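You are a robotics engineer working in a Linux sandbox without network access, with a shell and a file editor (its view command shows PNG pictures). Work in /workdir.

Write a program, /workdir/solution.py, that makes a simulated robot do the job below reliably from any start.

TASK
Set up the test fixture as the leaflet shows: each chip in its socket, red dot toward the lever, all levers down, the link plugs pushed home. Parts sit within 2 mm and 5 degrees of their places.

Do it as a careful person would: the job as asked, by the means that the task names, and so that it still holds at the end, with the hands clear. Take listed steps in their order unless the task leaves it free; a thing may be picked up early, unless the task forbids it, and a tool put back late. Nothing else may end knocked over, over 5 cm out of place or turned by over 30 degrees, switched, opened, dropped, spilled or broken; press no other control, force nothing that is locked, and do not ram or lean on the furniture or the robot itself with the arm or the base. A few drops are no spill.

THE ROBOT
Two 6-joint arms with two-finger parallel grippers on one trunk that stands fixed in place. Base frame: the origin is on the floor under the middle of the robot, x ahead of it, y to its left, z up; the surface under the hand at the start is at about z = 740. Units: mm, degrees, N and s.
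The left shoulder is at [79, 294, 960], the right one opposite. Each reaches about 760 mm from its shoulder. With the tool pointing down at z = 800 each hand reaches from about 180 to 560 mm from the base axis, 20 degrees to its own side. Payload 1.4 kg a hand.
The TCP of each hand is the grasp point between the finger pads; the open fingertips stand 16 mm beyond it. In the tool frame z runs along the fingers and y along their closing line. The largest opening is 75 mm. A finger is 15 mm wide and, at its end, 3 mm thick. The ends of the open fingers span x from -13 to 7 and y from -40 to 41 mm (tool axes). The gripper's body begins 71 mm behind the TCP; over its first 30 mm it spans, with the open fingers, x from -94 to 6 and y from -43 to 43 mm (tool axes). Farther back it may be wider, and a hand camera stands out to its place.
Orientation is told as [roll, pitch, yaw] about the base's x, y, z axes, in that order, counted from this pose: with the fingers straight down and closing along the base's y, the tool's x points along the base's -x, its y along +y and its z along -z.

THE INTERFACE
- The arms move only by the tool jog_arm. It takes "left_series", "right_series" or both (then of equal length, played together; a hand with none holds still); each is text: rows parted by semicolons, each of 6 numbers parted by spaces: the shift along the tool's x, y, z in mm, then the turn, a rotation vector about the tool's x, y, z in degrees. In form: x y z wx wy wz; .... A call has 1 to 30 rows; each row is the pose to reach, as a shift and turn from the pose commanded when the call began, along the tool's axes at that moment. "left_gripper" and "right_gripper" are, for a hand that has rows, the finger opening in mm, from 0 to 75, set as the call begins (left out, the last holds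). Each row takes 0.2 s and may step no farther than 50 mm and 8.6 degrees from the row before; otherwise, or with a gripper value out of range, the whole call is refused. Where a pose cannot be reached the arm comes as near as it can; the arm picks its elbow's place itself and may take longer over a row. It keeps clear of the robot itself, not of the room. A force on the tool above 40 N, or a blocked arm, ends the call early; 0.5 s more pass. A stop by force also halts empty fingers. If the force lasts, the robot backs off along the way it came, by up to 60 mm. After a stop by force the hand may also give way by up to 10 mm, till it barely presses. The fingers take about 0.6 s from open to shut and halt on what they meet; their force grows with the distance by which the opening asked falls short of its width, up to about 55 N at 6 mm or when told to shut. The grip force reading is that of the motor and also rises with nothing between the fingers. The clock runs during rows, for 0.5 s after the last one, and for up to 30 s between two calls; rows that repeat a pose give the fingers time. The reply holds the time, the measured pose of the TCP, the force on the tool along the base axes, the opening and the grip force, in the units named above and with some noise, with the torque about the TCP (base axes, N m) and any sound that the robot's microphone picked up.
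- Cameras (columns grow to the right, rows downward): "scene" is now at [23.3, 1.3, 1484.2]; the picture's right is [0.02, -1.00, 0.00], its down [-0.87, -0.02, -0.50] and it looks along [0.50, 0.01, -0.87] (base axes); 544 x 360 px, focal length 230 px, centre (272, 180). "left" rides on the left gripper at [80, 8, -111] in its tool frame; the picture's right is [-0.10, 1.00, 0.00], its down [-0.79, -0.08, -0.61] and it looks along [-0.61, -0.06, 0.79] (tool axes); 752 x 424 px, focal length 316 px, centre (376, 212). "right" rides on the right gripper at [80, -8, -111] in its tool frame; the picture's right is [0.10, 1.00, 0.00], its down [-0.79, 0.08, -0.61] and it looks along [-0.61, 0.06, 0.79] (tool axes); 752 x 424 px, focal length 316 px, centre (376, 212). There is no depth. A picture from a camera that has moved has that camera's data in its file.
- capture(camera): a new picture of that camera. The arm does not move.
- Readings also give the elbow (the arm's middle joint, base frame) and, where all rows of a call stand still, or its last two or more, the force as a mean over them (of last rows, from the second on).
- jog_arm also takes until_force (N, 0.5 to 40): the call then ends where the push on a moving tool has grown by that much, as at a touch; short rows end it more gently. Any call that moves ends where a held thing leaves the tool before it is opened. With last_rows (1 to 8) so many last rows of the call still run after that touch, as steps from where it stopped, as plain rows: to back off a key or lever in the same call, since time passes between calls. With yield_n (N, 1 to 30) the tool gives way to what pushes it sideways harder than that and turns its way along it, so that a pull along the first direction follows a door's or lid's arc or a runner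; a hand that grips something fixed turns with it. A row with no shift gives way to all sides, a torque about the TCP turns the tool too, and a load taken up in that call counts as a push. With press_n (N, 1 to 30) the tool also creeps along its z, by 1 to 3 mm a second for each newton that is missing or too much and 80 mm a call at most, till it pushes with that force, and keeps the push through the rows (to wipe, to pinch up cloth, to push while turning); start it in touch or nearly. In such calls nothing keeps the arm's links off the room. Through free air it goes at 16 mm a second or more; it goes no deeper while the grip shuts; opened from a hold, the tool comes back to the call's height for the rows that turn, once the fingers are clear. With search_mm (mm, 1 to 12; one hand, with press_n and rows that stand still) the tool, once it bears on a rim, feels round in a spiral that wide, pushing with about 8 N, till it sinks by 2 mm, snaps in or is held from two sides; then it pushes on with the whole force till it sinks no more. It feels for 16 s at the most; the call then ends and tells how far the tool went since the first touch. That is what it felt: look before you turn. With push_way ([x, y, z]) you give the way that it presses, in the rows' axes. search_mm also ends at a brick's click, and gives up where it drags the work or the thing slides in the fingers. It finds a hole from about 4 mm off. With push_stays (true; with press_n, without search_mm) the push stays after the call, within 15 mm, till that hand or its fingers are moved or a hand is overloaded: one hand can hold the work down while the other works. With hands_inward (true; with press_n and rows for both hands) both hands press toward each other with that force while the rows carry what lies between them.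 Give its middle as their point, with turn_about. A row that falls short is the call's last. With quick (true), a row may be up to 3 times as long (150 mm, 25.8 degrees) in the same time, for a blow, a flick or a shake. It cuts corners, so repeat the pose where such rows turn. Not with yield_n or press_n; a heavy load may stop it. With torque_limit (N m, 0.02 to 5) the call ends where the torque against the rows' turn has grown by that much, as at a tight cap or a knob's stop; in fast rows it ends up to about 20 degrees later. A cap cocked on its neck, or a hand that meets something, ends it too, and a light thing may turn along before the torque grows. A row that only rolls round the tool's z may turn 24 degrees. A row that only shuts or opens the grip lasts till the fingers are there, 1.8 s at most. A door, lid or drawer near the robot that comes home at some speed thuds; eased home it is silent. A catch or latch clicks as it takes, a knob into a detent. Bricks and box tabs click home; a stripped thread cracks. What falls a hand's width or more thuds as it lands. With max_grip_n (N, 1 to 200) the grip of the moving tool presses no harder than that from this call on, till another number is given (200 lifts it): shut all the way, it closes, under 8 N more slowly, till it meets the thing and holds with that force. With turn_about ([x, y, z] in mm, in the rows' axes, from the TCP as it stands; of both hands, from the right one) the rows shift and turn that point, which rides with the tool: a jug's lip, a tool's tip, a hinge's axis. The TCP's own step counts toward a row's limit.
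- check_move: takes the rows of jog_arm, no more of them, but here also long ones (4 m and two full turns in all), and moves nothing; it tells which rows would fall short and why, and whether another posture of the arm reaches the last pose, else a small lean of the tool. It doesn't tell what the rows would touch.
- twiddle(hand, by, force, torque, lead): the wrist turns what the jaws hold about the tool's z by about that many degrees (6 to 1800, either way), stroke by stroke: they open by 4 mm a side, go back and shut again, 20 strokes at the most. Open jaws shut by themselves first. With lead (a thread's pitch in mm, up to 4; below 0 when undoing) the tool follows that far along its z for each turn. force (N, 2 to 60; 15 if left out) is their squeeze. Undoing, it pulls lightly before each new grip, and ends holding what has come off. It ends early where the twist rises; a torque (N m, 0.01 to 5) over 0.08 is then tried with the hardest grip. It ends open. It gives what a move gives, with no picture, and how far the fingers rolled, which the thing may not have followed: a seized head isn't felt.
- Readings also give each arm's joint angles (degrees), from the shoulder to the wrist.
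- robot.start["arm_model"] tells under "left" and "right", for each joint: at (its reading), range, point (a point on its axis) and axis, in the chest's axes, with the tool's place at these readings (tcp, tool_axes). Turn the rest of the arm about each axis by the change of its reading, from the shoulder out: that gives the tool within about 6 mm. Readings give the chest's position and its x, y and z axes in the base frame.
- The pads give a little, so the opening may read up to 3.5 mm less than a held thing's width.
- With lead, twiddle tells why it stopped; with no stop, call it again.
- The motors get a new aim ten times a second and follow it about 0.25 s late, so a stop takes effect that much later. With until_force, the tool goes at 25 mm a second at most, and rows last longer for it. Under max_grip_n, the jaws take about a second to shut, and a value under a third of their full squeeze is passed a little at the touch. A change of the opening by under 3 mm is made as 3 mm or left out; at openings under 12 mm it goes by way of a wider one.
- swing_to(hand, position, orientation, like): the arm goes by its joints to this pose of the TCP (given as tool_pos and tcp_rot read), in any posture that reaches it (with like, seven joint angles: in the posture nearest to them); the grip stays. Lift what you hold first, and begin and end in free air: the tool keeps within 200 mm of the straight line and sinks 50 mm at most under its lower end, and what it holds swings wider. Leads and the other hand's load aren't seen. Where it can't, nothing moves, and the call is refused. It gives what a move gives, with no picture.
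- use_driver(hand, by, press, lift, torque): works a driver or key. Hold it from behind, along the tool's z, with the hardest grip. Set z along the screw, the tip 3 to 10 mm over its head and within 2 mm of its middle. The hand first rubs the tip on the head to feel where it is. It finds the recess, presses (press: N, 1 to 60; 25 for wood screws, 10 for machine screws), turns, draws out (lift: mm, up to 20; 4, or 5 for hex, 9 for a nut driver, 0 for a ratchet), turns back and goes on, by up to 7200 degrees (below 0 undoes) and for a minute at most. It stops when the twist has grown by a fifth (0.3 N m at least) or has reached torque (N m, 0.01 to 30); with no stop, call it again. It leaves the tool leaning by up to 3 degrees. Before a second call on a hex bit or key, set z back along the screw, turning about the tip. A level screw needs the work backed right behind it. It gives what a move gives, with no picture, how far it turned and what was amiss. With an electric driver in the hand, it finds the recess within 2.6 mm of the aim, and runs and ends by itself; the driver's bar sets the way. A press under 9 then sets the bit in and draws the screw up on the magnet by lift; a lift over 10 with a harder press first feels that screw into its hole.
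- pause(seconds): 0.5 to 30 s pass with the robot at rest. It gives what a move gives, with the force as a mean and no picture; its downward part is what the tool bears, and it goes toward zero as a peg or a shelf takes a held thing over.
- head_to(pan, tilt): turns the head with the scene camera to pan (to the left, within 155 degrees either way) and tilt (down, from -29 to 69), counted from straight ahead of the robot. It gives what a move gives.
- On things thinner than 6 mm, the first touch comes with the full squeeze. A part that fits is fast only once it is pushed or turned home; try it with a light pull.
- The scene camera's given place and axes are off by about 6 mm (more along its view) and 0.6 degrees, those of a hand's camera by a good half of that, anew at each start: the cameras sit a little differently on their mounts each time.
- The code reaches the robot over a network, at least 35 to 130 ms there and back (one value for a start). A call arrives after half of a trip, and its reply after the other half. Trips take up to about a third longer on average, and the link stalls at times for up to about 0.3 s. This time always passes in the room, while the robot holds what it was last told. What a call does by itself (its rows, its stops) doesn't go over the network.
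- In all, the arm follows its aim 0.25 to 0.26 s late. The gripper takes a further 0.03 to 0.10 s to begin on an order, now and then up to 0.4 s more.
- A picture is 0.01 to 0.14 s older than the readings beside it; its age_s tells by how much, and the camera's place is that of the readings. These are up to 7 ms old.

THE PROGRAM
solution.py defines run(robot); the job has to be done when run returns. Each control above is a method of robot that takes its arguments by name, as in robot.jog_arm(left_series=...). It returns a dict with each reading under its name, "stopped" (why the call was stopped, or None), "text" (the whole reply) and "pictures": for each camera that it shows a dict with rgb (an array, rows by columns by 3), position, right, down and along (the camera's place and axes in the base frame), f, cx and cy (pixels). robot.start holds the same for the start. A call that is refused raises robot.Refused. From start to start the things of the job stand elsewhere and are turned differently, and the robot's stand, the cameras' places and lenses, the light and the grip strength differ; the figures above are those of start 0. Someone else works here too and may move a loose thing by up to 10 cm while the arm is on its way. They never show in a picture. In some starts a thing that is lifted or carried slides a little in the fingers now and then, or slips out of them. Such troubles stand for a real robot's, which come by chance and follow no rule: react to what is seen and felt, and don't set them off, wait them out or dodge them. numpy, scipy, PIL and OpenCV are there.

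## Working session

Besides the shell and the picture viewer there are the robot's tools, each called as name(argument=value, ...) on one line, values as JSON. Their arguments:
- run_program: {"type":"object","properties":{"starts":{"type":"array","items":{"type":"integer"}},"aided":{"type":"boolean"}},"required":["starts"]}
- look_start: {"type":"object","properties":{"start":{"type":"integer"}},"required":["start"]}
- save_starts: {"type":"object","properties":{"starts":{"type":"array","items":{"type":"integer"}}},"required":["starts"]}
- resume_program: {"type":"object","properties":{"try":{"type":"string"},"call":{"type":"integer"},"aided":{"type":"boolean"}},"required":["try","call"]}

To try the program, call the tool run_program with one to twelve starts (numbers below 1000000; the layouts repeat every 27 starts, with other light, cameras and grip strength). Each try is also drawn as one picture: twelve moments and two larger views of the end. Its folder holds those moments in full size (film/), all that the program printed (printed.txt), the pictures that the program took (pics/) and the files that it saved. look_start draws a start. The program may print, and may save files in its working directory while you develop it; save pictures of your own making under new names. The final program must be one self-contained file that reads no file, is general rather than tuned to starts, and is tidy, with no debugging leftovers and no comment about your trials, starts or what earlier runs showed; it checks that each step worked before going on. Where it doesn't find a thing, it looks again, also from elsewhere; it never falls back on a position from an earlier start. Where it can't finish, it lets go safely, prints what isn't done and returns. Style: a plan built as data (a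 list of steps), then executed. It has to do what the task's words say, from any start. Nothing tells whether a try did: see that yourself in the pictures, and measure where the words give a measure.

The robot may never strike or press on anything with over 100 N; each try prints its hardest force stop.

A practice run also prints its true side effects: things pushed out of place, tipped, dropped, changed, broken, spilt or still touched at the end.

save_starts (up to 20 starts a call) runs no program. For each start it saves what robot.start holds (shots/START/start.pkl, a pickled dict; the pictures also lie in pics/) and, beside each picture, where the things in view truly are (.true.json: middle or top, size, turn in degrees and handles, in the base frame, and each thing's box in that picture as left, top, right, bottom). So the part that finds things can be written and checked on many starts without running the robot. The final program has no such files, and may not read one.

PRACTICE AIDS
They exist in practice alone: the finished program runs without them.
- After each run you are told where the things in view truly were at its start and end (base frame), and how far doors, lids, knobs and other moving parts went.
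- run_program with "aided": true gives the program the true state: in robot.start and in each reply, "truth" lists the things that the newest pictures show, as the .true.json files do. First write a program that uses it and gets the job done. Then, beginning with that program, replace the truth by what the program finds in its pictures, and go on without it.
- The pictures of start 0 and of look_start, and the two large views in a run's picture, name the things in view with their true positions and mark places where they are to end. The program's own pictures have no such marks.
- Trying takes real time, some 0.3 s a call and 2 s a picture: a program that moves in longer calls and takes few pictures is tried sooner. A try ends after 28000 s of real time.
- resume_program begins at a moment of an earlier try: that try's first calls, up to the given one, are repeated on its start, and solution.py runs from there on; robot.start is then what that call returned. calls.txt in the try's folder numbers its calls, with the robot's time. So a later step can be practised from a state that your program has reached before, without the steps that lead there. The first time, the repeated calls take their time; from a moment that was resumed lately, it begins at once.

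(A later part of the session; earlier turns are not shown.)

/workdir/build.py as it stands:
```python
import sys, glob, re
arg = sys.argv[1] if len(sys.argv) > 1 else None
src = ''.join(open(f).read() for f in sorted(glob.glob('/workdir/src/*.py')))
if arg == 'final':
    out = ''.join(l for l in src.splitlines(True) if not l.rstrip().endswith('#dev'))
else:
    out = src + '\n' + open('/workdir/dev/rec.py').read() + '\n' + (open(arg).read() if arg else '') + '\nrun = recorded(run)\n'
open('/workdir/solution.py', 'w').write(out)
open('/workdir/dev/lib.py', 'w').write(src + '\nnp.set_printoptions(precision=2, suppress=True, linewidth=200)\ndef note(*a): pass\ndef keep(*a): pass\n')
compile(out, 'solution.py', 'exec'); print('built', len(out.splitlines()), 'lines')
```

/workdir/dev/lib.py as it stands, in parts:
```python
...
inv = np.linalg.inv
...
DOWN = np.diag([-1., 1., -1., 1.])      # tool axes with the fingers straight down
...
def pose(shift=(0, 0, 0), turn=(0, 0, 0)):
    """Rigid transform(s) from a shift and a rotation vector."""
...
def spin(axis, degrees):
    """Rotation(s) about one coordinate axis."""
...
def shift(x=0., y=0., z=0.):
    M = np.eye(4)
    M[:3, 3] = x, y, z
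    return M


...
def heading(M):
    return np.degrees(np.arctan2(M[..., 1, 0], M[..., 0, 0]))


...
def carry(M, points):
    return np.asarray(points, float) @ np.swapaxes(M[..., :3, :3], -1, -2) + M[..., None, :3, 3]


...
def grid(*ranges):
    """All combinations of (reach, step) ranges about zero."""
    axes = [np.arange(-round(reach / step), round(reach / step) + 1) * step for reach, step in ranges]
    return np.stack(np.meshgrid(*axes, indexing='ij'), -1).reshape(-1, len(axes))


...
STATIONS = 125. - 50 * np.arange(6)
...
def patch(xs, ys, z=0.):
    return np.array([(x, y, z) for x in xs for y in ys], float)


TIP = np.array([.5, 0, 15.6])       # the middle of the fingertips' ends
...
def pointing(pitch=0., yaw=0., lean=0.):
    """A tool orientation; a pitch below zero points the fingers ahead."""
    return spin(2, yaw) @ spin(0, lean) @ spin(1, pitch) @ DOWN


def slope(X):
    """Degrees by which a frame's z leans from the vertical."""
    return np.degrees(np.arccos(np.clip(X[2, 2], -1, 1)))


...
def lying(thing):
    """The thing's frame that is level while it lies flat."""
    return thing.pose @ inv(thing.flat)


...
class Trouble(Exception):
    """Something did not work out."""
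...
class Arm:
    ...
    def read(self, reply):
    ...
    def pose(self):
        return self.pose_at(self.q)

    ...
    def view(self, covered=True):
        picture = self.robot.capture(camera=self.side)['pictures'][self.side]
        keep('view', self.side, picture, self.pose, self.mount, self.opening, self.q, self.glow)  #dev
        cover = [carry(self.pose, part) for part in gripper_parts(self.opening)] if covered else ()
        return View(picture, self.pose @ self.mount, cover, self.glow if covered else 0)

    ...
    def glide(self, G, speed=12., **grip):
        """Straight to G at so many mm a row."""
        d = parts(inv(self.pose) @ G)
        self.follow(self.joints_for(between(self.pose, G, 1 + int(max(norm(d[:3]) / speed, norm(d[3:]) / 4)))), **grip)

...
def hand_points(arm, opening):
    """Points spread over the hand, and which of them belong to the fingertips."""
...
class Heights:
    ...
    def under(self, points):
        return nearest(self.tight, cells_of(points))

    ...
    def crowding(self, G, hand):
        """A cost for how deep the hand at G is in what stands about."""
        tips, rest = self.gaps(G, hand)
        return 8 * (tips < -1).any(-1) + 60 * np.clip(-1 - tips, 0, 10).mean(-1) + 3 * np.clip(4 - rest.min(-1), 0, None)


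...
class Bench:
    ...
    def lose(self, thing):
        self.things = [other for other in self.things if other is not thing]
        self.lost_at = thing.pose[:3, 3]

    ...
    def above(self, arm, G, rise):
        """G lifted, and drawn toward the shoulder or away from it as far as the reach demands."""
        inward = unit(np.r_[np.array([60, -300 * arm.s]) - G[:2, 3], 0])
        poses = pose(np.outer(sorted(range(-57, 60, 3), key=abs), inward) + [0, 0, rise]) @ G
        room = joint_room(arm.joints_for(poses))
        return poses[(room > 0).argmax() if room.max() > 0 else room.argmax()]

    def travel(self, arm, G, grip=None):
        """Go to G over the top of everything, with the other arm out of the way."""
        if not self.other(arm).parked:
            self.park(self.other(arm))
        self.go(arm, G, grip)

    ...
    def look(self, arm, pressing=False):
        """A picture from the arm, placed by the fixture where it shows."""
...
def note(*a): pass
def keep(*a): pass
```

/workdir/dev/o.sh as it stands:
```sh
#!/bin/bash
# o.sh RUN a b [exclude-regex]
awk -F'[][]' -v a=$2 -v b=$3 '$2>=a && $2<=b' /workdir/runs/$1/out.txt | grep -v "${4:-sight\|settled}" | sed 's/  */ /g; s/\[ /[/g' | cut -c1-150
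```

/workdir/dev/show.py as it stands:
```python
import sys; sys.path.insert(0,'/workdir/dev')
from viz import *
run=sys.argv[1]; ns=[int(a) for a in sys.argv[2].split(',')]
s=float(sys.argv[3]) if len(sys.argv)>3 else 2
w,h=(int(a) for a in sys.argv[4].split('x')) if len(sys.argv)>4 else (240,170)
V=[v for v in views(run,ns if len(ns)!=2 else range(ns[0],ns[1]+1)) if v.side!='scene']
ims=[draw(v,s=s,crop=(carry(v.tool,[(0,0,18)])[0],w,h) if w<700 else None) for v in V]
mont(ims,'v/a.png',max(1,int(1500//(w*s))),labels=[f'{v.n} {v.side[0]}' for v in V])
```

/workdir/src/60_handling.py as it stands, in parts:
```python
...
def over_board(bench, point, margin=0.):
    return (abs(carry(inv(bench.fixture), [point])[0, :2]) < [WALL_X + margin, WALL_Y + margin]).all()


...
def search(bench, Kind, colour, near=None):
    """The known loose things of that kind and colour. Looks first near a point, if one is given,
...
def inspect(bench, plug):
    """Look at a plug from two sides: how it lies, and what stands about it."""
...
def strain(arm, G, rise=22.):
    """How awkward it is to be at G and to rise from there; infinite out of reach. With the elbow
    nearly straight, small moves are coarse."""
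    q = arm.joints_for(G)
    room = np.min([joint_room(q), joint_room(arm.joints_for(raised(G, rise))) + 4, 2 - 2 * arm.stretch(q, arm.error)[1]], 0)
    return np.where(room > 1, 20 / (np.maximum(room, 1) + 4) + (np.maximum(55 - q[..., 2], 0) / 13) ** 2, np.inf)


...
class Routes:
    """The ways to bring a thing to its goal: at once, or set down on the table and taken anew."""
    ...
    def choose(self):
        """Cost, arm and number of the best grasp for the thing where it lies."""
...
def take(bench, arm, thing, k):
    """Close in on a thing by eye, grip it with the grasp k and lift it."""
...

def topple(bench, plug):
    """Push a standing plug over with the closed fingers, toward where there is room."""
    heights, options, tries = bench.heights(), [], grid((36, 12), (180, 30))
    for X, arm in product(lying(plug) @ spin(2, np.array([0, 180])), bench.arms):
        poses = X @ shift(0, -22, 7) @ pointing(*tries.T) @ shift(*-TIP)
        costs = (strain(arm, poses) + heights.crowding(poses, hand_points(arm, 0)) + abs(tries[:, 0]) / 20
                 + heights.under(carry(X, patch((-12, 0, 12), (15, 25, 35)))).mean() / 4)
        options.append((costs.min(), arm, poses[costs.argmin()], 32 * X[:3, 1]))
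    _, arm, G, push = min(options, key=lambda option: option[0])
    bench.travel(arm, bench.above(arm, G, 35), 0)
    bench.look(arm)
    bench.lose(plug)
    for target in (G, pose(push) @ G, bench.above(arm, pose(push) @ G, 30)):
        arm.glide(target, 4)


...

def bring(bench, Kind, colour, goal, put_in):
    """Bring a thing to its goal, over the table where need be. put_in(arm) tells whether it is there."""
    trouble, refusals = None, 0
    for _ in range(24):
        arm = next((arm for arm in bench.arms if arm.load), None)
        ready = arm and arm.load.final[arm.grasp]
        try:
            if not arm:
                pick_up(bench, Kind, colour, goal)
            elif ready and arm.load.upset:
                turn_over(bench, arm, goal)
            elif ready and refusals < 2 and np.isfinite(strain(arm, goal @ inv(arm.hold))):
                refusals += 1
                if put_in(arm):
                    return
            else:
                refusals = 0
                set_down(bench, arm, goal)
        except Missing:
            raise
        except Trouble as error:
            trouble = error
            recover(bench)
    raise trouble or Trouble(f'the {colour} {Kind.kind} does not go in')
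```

```bash
cd /workdir && python3 - <<'E'
p='src/60_handling.py'; s=open(p).read()
old=s[s.index("def topple(bench, plug):"):s.index("def bring(bench")]
new='''def push_along(bench, thing, pushes):
    """Push a thing with the closed fingers. Each of the pushes to choose from is a frame along
    whose x axis the fingertips go, a length and a cost."""
    heights, options, tries = bench.heights(), [], grid((36, 12), (180, 30))
    for (X, length, cost), arm in product(pushes, bench.arms):
        first, last = (X @ shift(x) @ pointing(*tries.T) @ shift(*-TIP) for x in (0, length))
        costs = cost + abs(tries[:, 0]) / 20 + strain(arm, first) + strain(arm, last) + heights.crowding(first, hand_points(arm, 0))
        options.append((costs.min(), arm, first[costs.argmin()], last[costs.argmin()]))
    _, arm, first, last = min(options, key=lambda option: option[0])
    note('push', _, arm.side, first[:3, 3], slope(first @ DOWN))  #dev
    bench.lose(thing)
    bench.travel(arm, bench.above(arm, first, 35), 0)
    bench.look(arm)
    for G in (first, last, bench.above(arm, last, 30)):
        arm.glide(G, 4)
        keep('mark', 'push'); arm.view()  #dev


def topple(bench, plug):
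    """Push a standing plug over, toward where there is room."""
    ways, heights = lying(plug) @ spin(2, np.array([90, -90])), bench.heights()
    push_along(bench, plug, [(X @ shift(-22, 0, 7), 32, heights.under(carry(X, patch((15, 25, 35), (-12, 0, 12)))).mean() / 4) for X in ways])


def wedged(bench, chip):
    """Whether a chip lies so close beside a socket that no finger fits in."""
    X = inv(bench.fixture) @ chip.pose
    return over_board(bench, chip.pose[:3, 3]) and X[0, 3] < 22 and abs(X[1, 3] - STATIONS).min() > 17 and abs(X[1, 0]) < .35


def slide_out(bench, chip):
    """Push a wedged chip on to the free part of the board."""
    x, y, _ = (inv(bench.fixture) @ chip.pose)[:3, 3]
    push_along(bench, chip, [(bench.fixture @ shift(x - 36, y + aside, 1), 46 - x, abs(aside)) for aside in (0, 3, -3)])


def pick_up(bench, Kind, colour, goal):
    """Take a thing of that kind and colour by the best route to the goal, or else do what has to come before that."""
    near, bench.lost_at = bench.lost_at, None
    things = search(bench, Kind, colour, near)
    thing = next((thing for thing in things if over_board(bench, thing.pose[:3, 3])), things[0])
    if Kind is Plug and not thing.inspected:
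        return inspect(bench, thing)
    if Kind is Plug and thing.upset:
        return topple(bench, thing)
    if Kind is Chip and wedged(bench, thing):
        return slide_out(bench, thing)
    options = [(*Routes(bench, thing, goal).choose(), thing) for thing in things]
    cost, arm, k, thing = min(options, key=lambda option: option[0] - 60 * over_board(bench, option[3].pose[:3, 3]))
    note('route', colour, cost, arm and arm.side, k, lying(thing)[:3, 3], heading(lying(thing)))  #dev
    if not np.isfinite(cost):
        bench.lose(thing)
        raise Trouble(f'no hand reaches the {colour} {Kind.kind}')
    take(bench, arm, thing, k)


'''
s=s.replace(old,new); open(p,'w').write(s)
E
python3 build.py exp/d2.py;  grep -E "STEP|DROP|TROUBLE|route|stage|upturned.* 0\.[89]" runs/030_start101/out.txt | sed 's/  */ /g; s/\[ /[/g' | cut -c1-130
```

```text
built 2058 lines
[26] STEP white chip in socket 1
[29] route white 1.63 left 4 [438.89 222.6 765.5 ] 14.28
[51] DROP chip white 9 20 [494.91 58.93 831.45] True
[51] TROUBLE dropped on purpose
[54] TROUBLE the white chip is not in the hand
[57] route white 1.62 left 4 [481.57 124.93 747.93] 6.56
[99] STEP purple chip in socket 2
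[99] route purple 1.91 right 4 [370.28 153.19 759.33] 14.65
[114] DROP chip purple 8 22 [450.01 48.18 843.92] True
[114] TROUBLE dropped on purpose
[117] TROUBLE the purple chip is not in the hand
[120] route purple 27.5 left 6 [406.97 121.06 745.41] 14.3
[135] stage 7.81 [340. 0. 748.] 60.0
[147] upturned purple 0.97 58 [348.26 13.01 750.18] 59.76 0.01
[147] route purple 2.35 left 5 [348.39 12.89 749.69] -120.44
[171] STEP grey chip in socket 3
[171] route grey 3.69 left 6 [450.87 176.32 758.65] 14.59
[183] DROP chip grey 19 25 [486.71 -93.75 840.72] True
[183] TROUBLE dropped on purpose
[186] TROUBLE the grey chip is not in the hand
[189] upturned grey 0.97 58 [495.43 -71.03 783.68] -2.47 0.12
[189] route grey 43.62 right 5 [496.22 -71.33 781.76] -2.82
[204] TROUBLE the grey chip is not in the hand
[207] TROUBLE the grey chip is not in the hand
[209] upturned grey 0.97 58 [495.08 -71.93 784. ] 176.95 0.08
[209] upturned grey 0.87 45 [426.75 230.45 780.18] 13.5 0.1
[209] route grey 49.87 right 3 [496.32 -71.36 781.49] -2.92
[221] TROUBLE the grey chip is not in the hand
[224] TROUBLE the grey chip is not in the hand
[226] upturned grey 0.95 57 [495.63 -71.83 783.21] -2.13 0.14
[226] route grey 43.41 right 5 [496.02 -71.56 782.25] -2.86
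[255] STEP purple chip in socket 4
[269] route purple 7.8 left 10 [348.04 247.56 758.18] -164.64
[279] stage 7.15 [360. 40. 748.] 90.0
[282] DROP chip purple 14 22 [362.82 59.14 795.13] True
[282] TROUBLE dropped on purpose
[285] TROUBLE the purple chip is not in the hand
[287] upturned purple 0.93 56 [376.98 103.4 742.75] 167.01 0.0
[287] route purple 19.69 left 10 [376.98 103.4 742.75] 167.01
[299] stage 19.23 [360. 40. 743.2] 90.0
[306] route purple 13.39 right 6 [359.81 38.88 743.33] 90.39
[322] stage 7.54 [360. -220. 748.] -75.0
[333] route purple 1.8 right 3 [363.34 -237.74 749.6 ] 105.09
```

run_program(starts=[95,97,98,104,100,108])

```text
start 95: the program ran to its end; ended at 855 s after 425 calls; force stops 0; side effects: none; picture: runs/031_start95/film.png
truly, at the start (base frame, mm): white chip middle [500.0, 262.0, 755.0], turned -82.0 degrees; purple chip middle [414.0, 298.0, 755.0], turned 98.0 degrees; grey chip middle [507.0, 214.0, 755.0], turned -82.0 degrees; purple chip middle [427.0, 203.0, 755.0], turned -82.0 degrees; white chip middle [421.0, 251.0, 755.0], turned 98.0 degrees; grey chip middle [493.0, 309.0, 755.0], turned -82.0 degrees; red link plug middle [668.0, -227.0, 746.0], turned -48.0 degrees; yellow link plug middle [373.0, -130.0, 746.0], turned 121.0 degrees; blue link plug middle [358.0, -226.0, 746.0], turned -144.0 degrees; white link plug middle [324.0, -312.0, 746.0], turned 56.0 degrees; socket six lever middle [454.0, -131.0, 801.0], turned to 0.0 degrees (shut 90.0, open 0.0); socket five lever middle [454.0, -81.0, 801.0], turned to 0.0 degrees (shut 90.0, open 0.0); socket four lever middle [454.0, -31.0, 801.0], turned to 0.0 degrees (shut 90.0, open 0.0); socket three lever middle [454.0, 19.0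, 801.0], turned to 0.0 degrees (shut 90.0, open 0.0); socket two lever middle [454.0, 69.0, 801.0], turned to 0.0 degrees (shut 90.0, open 0.0); socket one lever middle [454.0, 119.0, 801.0], turned to 0.0 degrees (shut 90.0, open 0.0)
truly, at the end (base frame, mm): white chip middle [500.0, 235.0, 750.0], turned -84.0 degrees; purple chip middle [484.0, 55.0, 785.0], turned -90.0 degrees; grey chip middle [484.0, 5.0, 785.0], turned -90.0 degrees; purple chip middle [478.0, 86.0, 782.0], turned 87.0 degrees; white chip middle [485.0, 105.0, 785.0], turned -90.0 degrees; grey chip middle [509.0, 173.0, 745.0], turned -75.0 degrees; red link plug middle [668.0, -227.0, 746.0], turned -48.0 degrees; yellow link plug middle [373.0, -130.0, 746.0], turned 121.0 degrees; blue link plug middle [358.0, -226.0, 746.0], turned -144.0 degrees; white link plug middle [324.0, -312.0, 746.0], turned 56.0 degrees; plug holder middle [490.0, -300.0, 751.0], turned -90.0 degrees; chip rest middle [460.0, 257.0, 748.0], turned -82.0 degrees; socket six lever middle [454.0, -131.0, 801.0], turned to 0.0 degrees (shut 90.0, open 0.0); socket one lever middle [454.0, 119.0, 801.0], turned to 0.0 degrees (shut 90.0, open 0.0); socket five lever middle [454.0, -81.0, 801.0], turned to 0.0 degrees (shut 90.0, open 0.0); socket two lever middle [454.0, 69.0, 801.0], turned to 0.0 degrees (shut 90.0, open 0.0)
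truly, parts that move: socket six lever turns from 90 (shut) to 0 (open) degrees: 0 at the start, 0 to 0 on the way, 0 at the end; socket five lever turns from 90 (shut) to 0 (open) degrees: 0 at the start, 0 to 0 on the way, 0 at the end; socket four lever turns from 90 (shut) to 0 (open) degrees: 0 at the start, 0 to 0 on the way, 0 at the end; socket three lever turns from 90 (shut) to 0 (open) degrees: 0 at the start, 0 to 0 on the way, 0 at the end; socket two lever turns from 90 (shut) to 0 (open) degrees: 0 at the start, 0 to 0 on the way, 0 at the end; socket one lever turns from 90 (shut) to 0 (open) degrees: 0 at the start, 0 to 0 on the way, 0 at the end
Not done: purple chip in socket 4 (no purple chip is in sight)

start 97: the program ran to its end; ended at 524 s after 313 calls; force stops 0; side effects: none; picture: runs/031_start97/film.png
truly, at the start (base frame, mm): white chip middle [581.0, 314.0, 755.0], turned -76.0 degrees; purple chip middle [492.0, 341.0, 755.0], turned 104.0 degrees; grey chip middle [593.0, 267.0, 755.0], turned -76.0 degrees; purple chip middle [515.0, 248.0, 755.0], turned -76.0 degrees; white chip middle [503.0, 294.0, 755.0], turned 104.0 degrees; grey chip middle [569.0, 360.0, 755.0], turned -76.0 degrees; red link plug middle [352.0, -134.0, 746.0], turned -153.0 degrees; yellow link plug middle [362.0, -66.0, 746.0], turned -145.0 degrees; blue link plug middle [574.0, -241.0, 746.0], turned -143.0 degrees; white link plug middle [331.0, -319.0, 750.0], turned -49.0 degrees; socket five lever middle [454.0, -81.0, 801.0], turned to 0.0 degrees (shut 90.0, open 0.0); socket four lever middle [454.0, -31.0, 801.0], turned to 0.0 degrees (shut 90.0, open 0.0); socket six lever middle [454.0, -131.0, 801.0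], turned to 0.0 degrees (shut 90.0, open 0.0); socket three lever middle [454.0, 19.0, 801.0], turned to 0.0 degrees (shut 90.0, open 0.0); socket two lever middle [454.0, 69.0, 801.0], turned to 0.0 degrees (shut 90.0, open 0.0); socket one lever middle [454.0, 119.0, 801.0], turned to 0.0 degrees (shut 90.0, open 0.0)
truly, at the end (base frame, mm): white chip middle [484.0, 105.0, 785.0], turned -90.0 degrees; purple chip middle [485.0, -45.0, 785.0], turned -90.0 degrees; grey chip middle [484.0, 5.0, 785.0], turned -90.0 degrees; purple chip middle [485.0, 54.0, 785.0], turned -90.0 degrees; white chip middle [503.0, 297.0, 755.0], turned 105.0 degrees; grey chip middle [568.0, 364.0, 755.0], turned -75.0 degrees; red link plug middle [352.0, -134.0, 746.0], turned -153.0 degrees; yellow link plug middle [362.0, -66.0, 746.0], turned -145.0 degrees; blue link plug middle [574.0, -241.0, 746.0], turned -143.0 degrees; white link plug middle [331.0, -319.0, 750.0], turned -49.0 degrees; plug holder middle [407.0, -304.0, 751.0], turned -51.0 degrees; chip rest middle [542.0, 308.0, 748.0], turned -75.0 degrees; socket six lever middle [454.0, -131.0, 801.0], turned to 0.0 degrees (shut 90.0, open 0.0); socket one lever middle [454.0, 119.0, 801.0], turned to 0.0 degrees (shut 90.0, open 0.0); socket five lever middle [454.0, -81.0, 801.0], turned to 0.0 degrees (shut 90.0, open 0.0)
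truly, parts that move: socket five lever turns from 90 (shut) to 0 (open) degrees: 0 at the start, 0 to 0 on the way, 0 at the end; socket four lever turns from 90 (shut) to 0 (open) degrees: 0 at the start, 0 to 0 on the way, 0 at the end; socket six lever turns from 90 (shut) to 0 (open) degrees: 0 at the start, 0 to 0 on the way, 0 at the end; socket three lever turns from 90 (shut) to 0 (open) degrees: 0 at the start, 0 to 0 on the way, -0 at the end; socket two lever turns from 90 (shut) to 0 (open) degrees: 0 at the start, 0 to 0 on the way, 0 at the end; socket one lever turns from 90 (shut) to 0 (open) degrees: 0 at the start, 0 to 0 on the way, 0 at the end
The fixture is set up.

start 98: the program ran to its end; ended at 687 s after 373 calls; force stops 0; side effects: none; picture: runs/031_start98/film.png
truly, at the start (base frame, mm): white chip middle [570.0, 200.0, 755.0], turned -77.0 degrees; purple chip middle [481.0, 229.0, 755.0], turned 103.0 degrees; grey chip middle [581.0, 154.0, 755.0], turned -77.0 degrees; purple chip middle [503.0, 136.0, 755.0], turned -77.0 degrees; white chip middle [492.0, 182.0, 755.0], turned 103.0 degrees; grey chip middle [559.0, 247.0, 755.0], turned -77.0 degrees; red link plug middle [660.0, -246.0, 746.0], turned -15.0 degrees; yellow link plug middle [330.0, -292.0, 746.0], turned -108.0 degrees; blue link plug middle [653.0, -330.0, 746.0], turned 21.0 degrees; white link plug middle [643.0, -131.0, 746.0], turned -38.0 degrees; socket four lever middle [454.0, -131.0, 801.0], turned to 0.0 degrees (shut 90.0, open 0.0); socket five lever middle [454.0, -181.0, 801.0], turned to 0.0 degrees (shut 90.0, open 0.0); socket three lever middle [454.0, -81.0, 801.0], turned to 0.0 degrees (shut 90.0,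 open 0.0); socket two lever middle [454.0, -31.0, 801.0], turned to 0.0 degrees (shut 90.0, open 0.0); socket one lever middle [454.0, 19.0, 801.0], turned to 0.0 degrees (shut 90.0, open 0.0); plug holder middle [490.0, -400.0, 751.0], turned -90.0 degrees
truly, at the end (base frame, mm): white chip middle [484.0, 5.0, 785.0], turned -90.0 degrees; purple chip middle [485.0, -45.0, 785.0], turned -90.0 degrees; grey chip middle [484.0, -94.0, 785.0], turned -90.0 degrees; purple chip middle [484.0, -145.0, 785.0], turned -91.0 degrees; white chip middle [491.0, 185.0, 755.0], turned 103.0 degrees; grey chip middle [554.0, 224.0, 750.0], turned 85.0 degrees; red link plug middle [660.0, -246.0, 746.0], turned -15.0 degrees; yellow link plug middle [330.0, -292.0, 746.0], turned -108.0 degrees; blue link plug middle [653.0, -330.0, 746.0], turned 21.0 degrees; white link plug middle [643.0, -131.0, 746.0], turned -38.0 degrees; socket six lever middle [454.0, -231.0, 801.0], turned to 0.0 degrees (shut 90.0, open 0.0); plug holder middle [490.0, -400.0, 751.0], turned -90.0 degrees; socket five lever middle [454.0, -181.0, 801.0], turned to 0.0 degrees (shut 90.0, open 0.0); socket four lever middle [454.0, -131.0, 801.0], turned to 0.0 degrees (shut 90.0, open 0.0); chip rest middle [530.0, 195.0, 748.0], turned -77.0 degrees
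truly, parts that move: socket four lever turns from 90 (shut) to 0 (open) degrees: 0 at the start, 0 to 0 on the way, 0 at the end; socket five lever turns from 90 (shut) to 0 (open) degrees: 0 at the start, 0 to 0 on the way, 0 at the end; socket three lever turns from 90 (shut) to 0 (open) degrees: 0 at the start, 0 to 0 on the way, 0 at the end; socket two lever turns from 90 (shut) to 0 (open) degrees: 0 at the start, 0 to 0 on the way, 0 at the end; socket one lever turns from 90 (shut) to 0 (open) degrees: 0 at the start, 0 to 0 on the way, 0 at the end; socket six lever turns from 90 (shut) to 0 (open) degrees: 0 at the start, 0 to 0 on the way, 0 at the end
The fixture is set up.

start 104: the program ran to its end; ended at 587 s after 336 calls; force stops 0; side effects: none; picture: runs/031_start104/film.png
truly, at the start (base frame, mm): white chip middle [458.0, 313.0, 755.0], turned -64.0 degrees; purple chip middle [365.0, 321.0, 755.0], turned 116.0 degrees; grey chip middle [480.0, 270.0, 755.0], turned -64.0 degrees; purple chip middle [408.0, 235.0, 755.0], turned -64.0 degrees; white chip middle [387.0, 278.0, 755.0], turned 116.0 degrees; grey chip middle [437.0, 356.0, 755.0], turned -64.0 degrees; red link plug middle [664.0, -121.0, 746.0], turned -112.0 degrees; yellow link plug middle [675.0, -273.0, 746.0], turned 133.0 degrees; blue link plug middle [432.0, -315.0, 750.0], turned 51.0 degrees; white link plug middle [619.0, -189.0, 746.0], turned 0.0 degrees; chip rest middle [423.0, 295.0, 748.0], turned -64.0 degrees; plug holder middle [448.0, -262.0, 751.0], turned -61.0 degrees; socket one lever middle [454.0, 169.0, 801.0], turned to 0.0 degrees (shut 90.0, open 0.0); socket six lever middle [454.0, -81.0, 801.0], turned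 to 0.0 degrees (shut 90.0, open 0.0)
truly, at the end (base frame, mm): white chip middle [439.0, 337.0, 750.0], turned 113.0 degrees; purple chip middle [485.0, 5.0, 785.0], turned -90.0 degrees; grey chip middle [484.0, 55.0, 785.0], turned -90.0 degrees; purple chip middle [484.0, 105.0, 785.0], turned -90.0 degrees; white chip middle [484.0, 155.0, 785.0], turned -90.0 degrees; grey chip middle [437.0, 358.0, 755.0], turned -67.0 degrees; red link plug middle [664.0, -121.0, 746.0], turned -112.0 degrees; yellow link plug middle [675.0, -273.0, 746.0], turned 133.0 degrees; blue link plug middle [432.0, -315.0, 750.0], turned 51.0 degrees; white link plug middle [619.0, -189.0, 746.0], turned 0.0 degrees; chip rest middle [421.0, 297.0, 748.0], turned -64.0 degrees; plug holder middle [448.0, -262.0, 751.0], turned -61.0 degrees; socket one lever middle [454.0, 169.0, 801.0], turned to 0.0 degrees (shut 90.0, open 0.0); socket two lever middle [454.0, 119.0, 801.0], turned to -0.0 degrees (shut 90.0, open 0.0); socket six lever middle [454.0, -81.0, 801.0], turned to 0.0 degrees (shut 90.0, open 0.0)
truly, parts that move: socket one lever turns from 90 (shut) to 0 (open) degrees: 0 at the start, 0 to 0 on the way, 0 at the end; socket six lever turns from 90 (shut) to 0 (open) degrees: 0 at the start, 0 to 0 on the way, 0 at the end; socket two lever turns from 90 (shut) to 0 (open) degrees: 0 at the start, 0 to 0 on the way, -0 at the end; socket three lever turns from 90 (shut) to 0 (open) degrees: 0 at the start, 0 to 0 on the way, -0 at the end; socket four lever turns from 90 (shut) to 0 (open) degrees: 0 at the start, 0 to 0 on the way, 0 at the end; socket five lever turns from 90 (shut) to 0 (open) degrees: 0 at the start, 0 to 0 on the way, 0 at the end
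The fixture is set up.

start 100: the program ran to its end; ended at 648 s after 362 calls; force stops 0; side effects: none; picture: runs/031_start100/film.png
truly, at the start (base frame, mm): white chip middle [544.0, 115.0, 755.0], turned -92.0 degrees; purple chip middle [466.0, 166.0, 755.0], turned 88.0 degrees; grey chip middle [542.0, 67.0, 755.0], turned -92.0 degrees; purple chip middle [462.0, 70.0, 755.0], turned -92.0 degrees; white chip middle [464.0, 118.0, 755.0], turned 88.0 degrees; grey chip middle [546.0, 163.0, 755.0], turned -92.0 degrees; red link plug middle [630.0, -219.0, 746.0], turned -99.0 degrees; yellow link plug middle [629.0, -368.0, 746.0], turned 77.0 degrees; blue link plug middle [363.0, -273.0, 746.0], turned -93.0 degrees; white link plug middle [417.0, -431.0, 747.0], turned -153.0 degrees; socket three lever middle [454.0, -131.0, 801.0], turned to 0.0 degrees (shut 90.0, open 0.0); socket four lever middle [454.0, -182.0, 801.0], turned to 0.0 degrees (shut 90.0, open 0.0); socket two lever middle [454.0, -82.0, 801.0], turned to 0.0 degrees (shut 90.0, open 0.0); socket five lever middle [454.0, -231.0, 801.0], turned to 0.0 degrees (shut 90.0, open 0.0); socket one lever middle [454.0, -31.0, 801.0], turned to 0.0 degrees (shut 90.0, open 0.0); socket six lever middle [454.0, -281.0, 801.0], turned to 0.0 degrees (shut 90.0, open 0.0)
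truly, at the end (base frame, mm): white chip middle [497.0, 46.0, 750.0], turned 178.0 degrees; purple chip middle [484.0, -95.0, 785.0], turned -90.0 degrees; grey chip middle [541.0, 68.0, 755.0], turned -92.0 degrees; purple chip middle [484.0, -195.0, 785.0], turned -90.0 degrees; white chip middle [484.0, -45.0, 785.0], turned -90.0 degrees; grey chip middle [352.0, -172.0, 744.0], turned 129.0 degrees; red link plug middle [630.0, -219.0, 746.0], turned -99.0 degrees; yellow link plug middle [629.0, -368.0, 746.0], turned 77.0 degrees; blue link plug middle [363.0, -273.0, 746.0], turned -93.0 degrees; white link plug middle [417.0, -431.0, 747.0], turned -153.0 degrees; socket six lever middle [454.0, -281.0, 801.0], turned to 0.0 degrees (shut 90.0, open 0.0); plug holder middle [446.0, -482.0, 751.0], turned -99.0 degrees; socket five lever middle [454.0, -231.0, 801.0], turned to 0.0 degrees (shut 90.0, open 0.0); socket four lever middle [454.0, -182.0, 801.0], turned to 0.0 degrees (shut 90.0, open 0.0); socket three lever middle [454.0, -131.0, 801.0], turned to 0.0 degrees (shut 90.0, open 0.0); chip rest middle [503.0, 117.0, 748.0], turned -92.0 degrees
truly, parts that move: socket three lever turns from 90 (shut) to 0 (open) degrees: 0 at the start, 0 to 0 on the way, 0 at the end; socket four lever turns from 90 (shut) to 0 (open) degrees: 0 at the start, 0 to 0 on the way, 0 at the end; socket two lever turns from 90 (shut) to 0 (open) degrees: 0 at the start, 0 to 0 on the way, 0 at the end; socket five lever turns from 90 (shut) to 0 (open) degrees: 0 at the start, 0 to 0 on the way, 0 at the end; socket one lever turns from 90 (shut) to 0 (open) degrees: 0 at the start, 0 to 0 on the way, 0 at the end; socket six lever turns from 90 (shut) to 0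 (open) degrees: 0 at the start, 0 to 0 on the way, 0 at the end
Not done: grey chip in socket 3 (gave up early)

start 108: the program ran to its end; ended at 466 s after 270 calls; force stops 0; side effects: none; picture: runs/031_start108/film.png
truly, at the start (base frame, mm): white chip middle [497.0, 237.0, 755.0], turned -101.0 degrees; purple chip middle [428.0, 300.0, 755.0], turned 79.0 degrees; grey chip middle [488.0, 190.0, 755.0], turned -101.0 degrees; purple chip middle [409.0, 206.0, 755.0], turned -101.0 degrees; white chip middle [419.0, 253.0, 755.0], turned 79.0 degrees; grey chip middle [507.0, 285.0, 755.0], turned -101.0 degrees; red link plug middle [368.0, -70.0, 746.0], turned -13.0 degrees; yellow link plug middle [343.0, -196.0, 746.0], turned -134.0 degrees; blue link plug middle [555.0, -257.0, 746.0], turned -84.0 degrees; white link plug middle [572.0, -446.0, 746.0], turned 28.0 degrees; socket four lever middle [454.0, -82.0, 801.0], turned to 0.0 degrees (shut 90.0, open 0.0); socket five lever middle [454.0, -131.0, 801.0], turned to 0.0 degrees (shut 90.0, open 0.0); socket three lever middle [454.0, -31.0, 801.0], turned to 0.0 degrees (shut 90.0, open 0.0); socket six lever middle [454.0, -181.0, 801.0], turned to 0.0 degrees (shut 90.0, open 0.0); socket two lever middle [454.0, 19.0, 801.0], turned to 0.0 degrees (shut 90.0, open 0.0); chip rest middle [458.0, 245.0, 748.0], turned -101.0 degrees
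truly, at the end (base frame, mm): white chip middle [492.0, 211.0, 750.0], turned 78.0 degrees; purple chip middle [485.0, -95.0, 785.0], turned -90.0 degrees; grey chip middle [484.0, -45.0, 785.0], turned -91.0 degrees; purple chip middle [484.0, 5.0, 785.0], turned -90.0 degrees; white chip middle [485.0, 55.0, 785.0], turned -90.0 degrees; grey chip middle [534.0, 131.0, 744.0], turned -84.0 degrees; red link plug middle [368.0, -70.0, 746.0], turned -13.0 degrees; yellow link plug middle [343.0, -196.0, 746.0], turned -134.0 degrees; blue link plug middle [555.0, -257.0, 746.0], turned -84.0 degrees; white link plug middle [572.0, -446.0, 746.0], turned 28.0 degrees; plug holder middle [490.0, -350.0, 751.0], turned -90.0 degrees; socket six lever middle [454.0, -181.0, 801.0], turned to 0.0 degrees (shut 90.0, open 0.0); chip rest middle [458.0, 245.0, 748.0], turned -101.0 degrees; socket five lever middle [454.0, -131.0, 801.0], turned to 0.0 degrees (shut 90.0, open 0.0); socket four lever middle [454.0, -82.0, 801.0], turned to 0.0 degrees (shut 90.0, open 0.0)
truly, parts that move: socket four lever turns from 90 (shut) to 0 (open) degrees: 0 at the start, 0 to 0 on the way, 0 at the end; socket five lever turns from 90 (shut) to 0 (open) degrees: 0 at the start, 0 to 0 on the way, 0 at the end; socket three lever turns from 90 (shut) to 0 (open) degrees: 0 at the start, 0 to 0 on the way, 0 at the end; socket six lever turns from 90 (shut) to 0 (open) degrees: 0 at the start, 0 to 0 on the way, 0 at the end; socket two lever turns from 90 (shut) to 0 (open) degrees: 0 at the start, 0 to 0 on the way, 0 at the end; socket one lever turns from 90 (shut) to 0 (open) degrees: 0 at the start, 0 to 0 on the way, 0 at the end
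The fixture is set up.
```

```bash
cd /workdir && for s in 95 100 97 98; do echo == $s; grep -E "STEP|DROP|TROUBLE|route|stage|push|upturned.* 0\.[89]" runs/031_start$s/out.txt | sed 's/  */ /g; s/\[ /[/g' | cut -c1-110 | grep -v "dropped on purpose"; done | head -230
```

```text
== 95
[25] STEP white chip in socket 1
[29] route white 1.29 left 4 [494.75 267.74 756.85] 8.28
[44] DROP chip white 5 16 [492.39 177.89 821.71] True
[47] TROUBLE the white chip is not in the hand
[49] route white 8.12 left 10 [414.38 256.54 759. ] -171.78
[61] stage 7.8 [340. 120. 748.] 60.0
[69] route white 1.72 left 3 [339.59 120.75 747.77] 59.68
[94] STEP purple chip in socket 2
[94] route purple 1.43 left 4 [421.21 209.15 759.28] 8.47
[109] DROP chip purple 11 19 [476.22 63.98 860.34] True
[112] TROUBLE the purple chip is not in the hand
[114] route purple 8.26 left 10 [407.61 304.01 758.85] -171.78
[125] stage 7.93 [340. 100. 748.] 105.0
[132] route purple 2.16 right 5 [339.44 101.07 748.11] 105.32
[177] route purple 1.46 left 4 [484.55 61.44 790.95] 2.19
[217] STEP grey chip in socket 3
[217] route grey 1.47 left 4 [487.62 315.65 757.36] 8.33
[232] DROP chip grey 14 25 [494.98 55.61 835.38] True
[235] TROUBLE the grey chip is not in the hand
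[238] route grey 3.47 left 3 [501.22 220.73 757.15] 8.25
[274] STEP purple chip in socket 4
[420] TROUBLE no purple chip is in sight
== 100
[26] STEP white chip in socket 1
[29] route white 2.01 left 5 [541.68 117.43 760.51] -2.4
[47] DROP chip white 10 17 [479.39 -41.79 840.75] True
[50] TROUBLE the white chip is not in the hand
[53] upturned white 0.97 36 [492.93 45.16 748.04] 92.21 9.47
[53] route white 7.71 left 10 [459.25 119.87 763.65] 177.89
[66] stage 7.31 [340. 0. 748.] 105.0
[73] route white 1.52 right 4 [339.27 -0.38 747.9 ] 104.93
[104] STEP purple chip in socket 2
[104] route purple 1.95 right 5 [457.3 71.73 763.26] -2.37
[119] DROP chip purple 5 19 [473.95 10.56 836.34] True
[122] TROUBLE the purple chip is not in the hand
[125] upturned purple 0.93 56 [455.5 17.06 742.51] -0.89 0.03
[125] route purple 7.6 left 10 [462.02 169.68 755.89] 178.42
[139] stage 7.22 [340. 20. 748.] 105.0
[146] route purple 1.43 right 4 [338.08 20.51 748.13] 105.0
[186] STEP grey chip in socket 3
[186] route grey 8.05 left 3 [543.68 166.23 761.46] -2.5
[197] stage 7.53 [360. 140. 748.] 45.0
[200] DROP chip grey 13 20 [368.27 138.04 795.5 ] True
[203] TROUBLE the grey chip is not in the hand
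[205] upturned grey 0.98 59 [395.1 120.25 741.28] 67.12 0.03
[205] route grey 19.97 left 9 [395.1 120.25 741.28] 67.12
[215] stage 19.15 [340. 140. 743.2] 90.0
[222] route grey 13.35 right 6 [340.71 139.66 743.22] 89.95
[236] stage 7.61 [340. -180. 748.] 105.0
[251] TROUBLE gave up early
[251] STEP purple chip in socket 4
[251] route purple 41.49 left 3 [455.5 17.06 742.51] -0.89
[265] stage 19.15 [340. 100. 743.2] -90.0
[272] route purple 13.36 right 13 [339.24 99.23 743.16] -89.18
[290] stage 7.52 [340. -180. 748.] 105.0
[301] route purple 1.87 right 3 [345.16 -170.21 755.91] 123.85
[318] DROP chip purple 25 35 [477.58 -194.42 885.55] True
[321] TROUBLE the purple chip is not in the hand
[323] route purple 1.41 right 3 [469.99 -188.58 791.53] 21.75
== 97
[25] STEP white chip in socket 1
[29] route white 1.43 left 4 [588.41 307.03 754.16] 14.13
[41] DROP chip white 11 20 [499.52 114.63 837.25] True
[44] TROUBLE the white chip is not in the hand
[46] route white 1.41 left 4 [519.96 186.91 747.71] 39.51
[86] STEP purple chip in socket 2
[86] route purple 1.43 left 4 [519.53 240.1 757.06] 14.21
[101] DROP chip purple 10 18 [491. 57.81 838.82] True
[104] TROUBLE the purple chip is not in the hand
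[111] upturned purple 0.97 58 [573.52 238.37 744.43] 155.67 0.05
[111] route purple 48.99 left 13 [573.52 238.37 744.43] 155.67
[127] stage 7.72 [360. 240. 748.] -90.0
[139] upturned purple 0.97 58 [357.88 216.13 749.33] 89.78 0.03
[139] route purple 2.71 left 3 [358.13 216.05 748.88] 90.0
[165] STEP grey chip in socket 3
[165] route grey 1.71 left 4 [600.84 263.96 755.07] 13.93
[178] DROP chip grey 17 24 [488.42 -0.18 841.85] True
[181] TROUBLE the grey chip is not in the hand
[184] upturned grey 0.93 56 [503.69 24.63 786.53] -0.1 10.18
[184] push 8.35 left [464.76 28.63 789.96] 12.0
[195] upturned grey 0.98 59 [552.4 25.18 784.89] 1.43 1.78
[195] route grey 2.06 left 5 [554.49 24.44 781.38] 1.88
[223] STEP purple chip in socket 4
[231] route purple 7.76 left 10 [495.55 335.53 756.74] -164.69
[240] stage 7.36 [360. 40. 748.] 75.0
[243] DROP chip purple 15 33 [439.72 151.34 858.03] True
[246] TROUBLE the purple chip is not in the hand
[248] upturned purple 0.98 59 [462.09 216.27 740.9 ] 64.2 0.02
[248] route purple 22.51 right 6 [462.09 216.27 740.9 ] 64.2
[267] stage 8.4 [340. -260. 748.] 75.0
[267] TROUBLE the right arm finds no clear way
[270] stage 8.13 [340. -260. 748.] 90.0
[281] route purple 2.49 right 3 [338.06 -251.43 749. ] -90.05
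== 98
[26] STEP white chip in socket 1
[29] route white 1.58 left 4 [574.48 201.61 758.37] 12.93
[47] DROP chip white 7 19 [525.97 74.07 823.84] True
[50] TROUBLE the white chip is not in the hand
[52] route white 1.69 left 4 [561.68 83.27 748.64] 12.81
[103] STEP purple chip in socket 2
[103] route purple 1.98 left 5 [502.84 134.6 758.96] 13.59
[118] DROP chip purple 10 18 [486.74 -36.42 839.65] True
[121] TROUBLE the purple chip is not in the hand
[124] route purple 7.57 left 10 [484.82 230.9 758.49] -166.54
[135] stage 7.19 [360. 100. 748.] 90.0
[143] route purple 1.52 right 4 [358.71 101.28 748.13] 90.74
[178] STEP grey chip in socket 3
[178] route grey 3.41 left 6 [563.84 249.37 758.32] 13.16
[194] DROP chip grey 7 27 [567.11 143.01 809.08] True
[197] TROUBLE the grey chip is not in the hand
[200] upturned grey 0.95 57 [555.78 220.78 745.54] 174.38 0.09
[200] upturned grey 0.97 58 [580.56 152.44 756.6 ] 12.34 0.08
[200] upturned grey 0.97 58 [491.27 182.32 758.64] 12.27 0.01
[200] route grey 3.43 left 6 [580.75 152.42 756.26] 12.59
[231] STEP purple chip in socket 4
[280] route purple 13.33 left 6 [502.76 84.59 742.09] 6.82
[291] stage 7.2 [360. 100. 748.] 60.0
[302] route purple 7.79 left 3 [362.88 105.92 749.76] -119.88
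[312] stage 7.19 [380. 120. 748.] 30.0
[315] DROP chip purple 11 34 [352.03 134.09 774.86] True
[318] TROUBLE the purple chip is not in the hand
[320] route purple 7.56 left 3 [355.67 130.27 749.03] -90.07
[332] stage 7.18 [380. 120. 748.] 30.0
[340] route purple 1.48 right 4 [378.56 119.61 748.01] 30.03
```

```bash
cd /workdir && bash dev/o.sh 031_start100 236 251 | head -60; python3 dev/show.py 031_start100 236,251 2 240x170; cp v/a.png v/b.png; python3 dev/show.py 031_start95 112,115 1 752x424
```

```text
[236] hold 1.0 16 [0.41 0.19 -0. -0.25 -0.32 0.02] 15.1 pad [-15.41 -0.19 7.59] 43.82
[236] stage 7.61 [340. -180. 748.] 105.0
[239] hold 0.93 28 [2.65 -0.08 -0.14 -0. 15.59 -0.03] 15.1 pad [-15.4 0.08 10.24] 59.41
[239] taken 0
[247] LANDED chip grey [340. -180. 748.]
[247] upturned grey 0.32 11 [398.97 -414.79 745.82] 0.22 2.84
[249] chip white 0.24 19 [360.5 -201.33 753.38] -67.91
[249] upturned grey 0.53 32 [501.04 -467.18 746.15] 170.91 0.12
[249] upturned grey 0.45 27 [502.81 -514.61 746.98] 168.96 0.15
[249] upturned grey 0.36 19 [361.92 -475.03 745. ] 84.52 0.01
[251] upturned grey 1.0 45 [493.53 46.45 748.07] 88.24 0.08
[251] upturned grey 0.47 28 [259.26 186.37 743.41] 90.15 0.02
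[251] TROUBLE gave up early
[251] STEP purple chip in socket 4
[251] route purple 41.49 left 3 [455.5 17.06 742.51] -0.89
```

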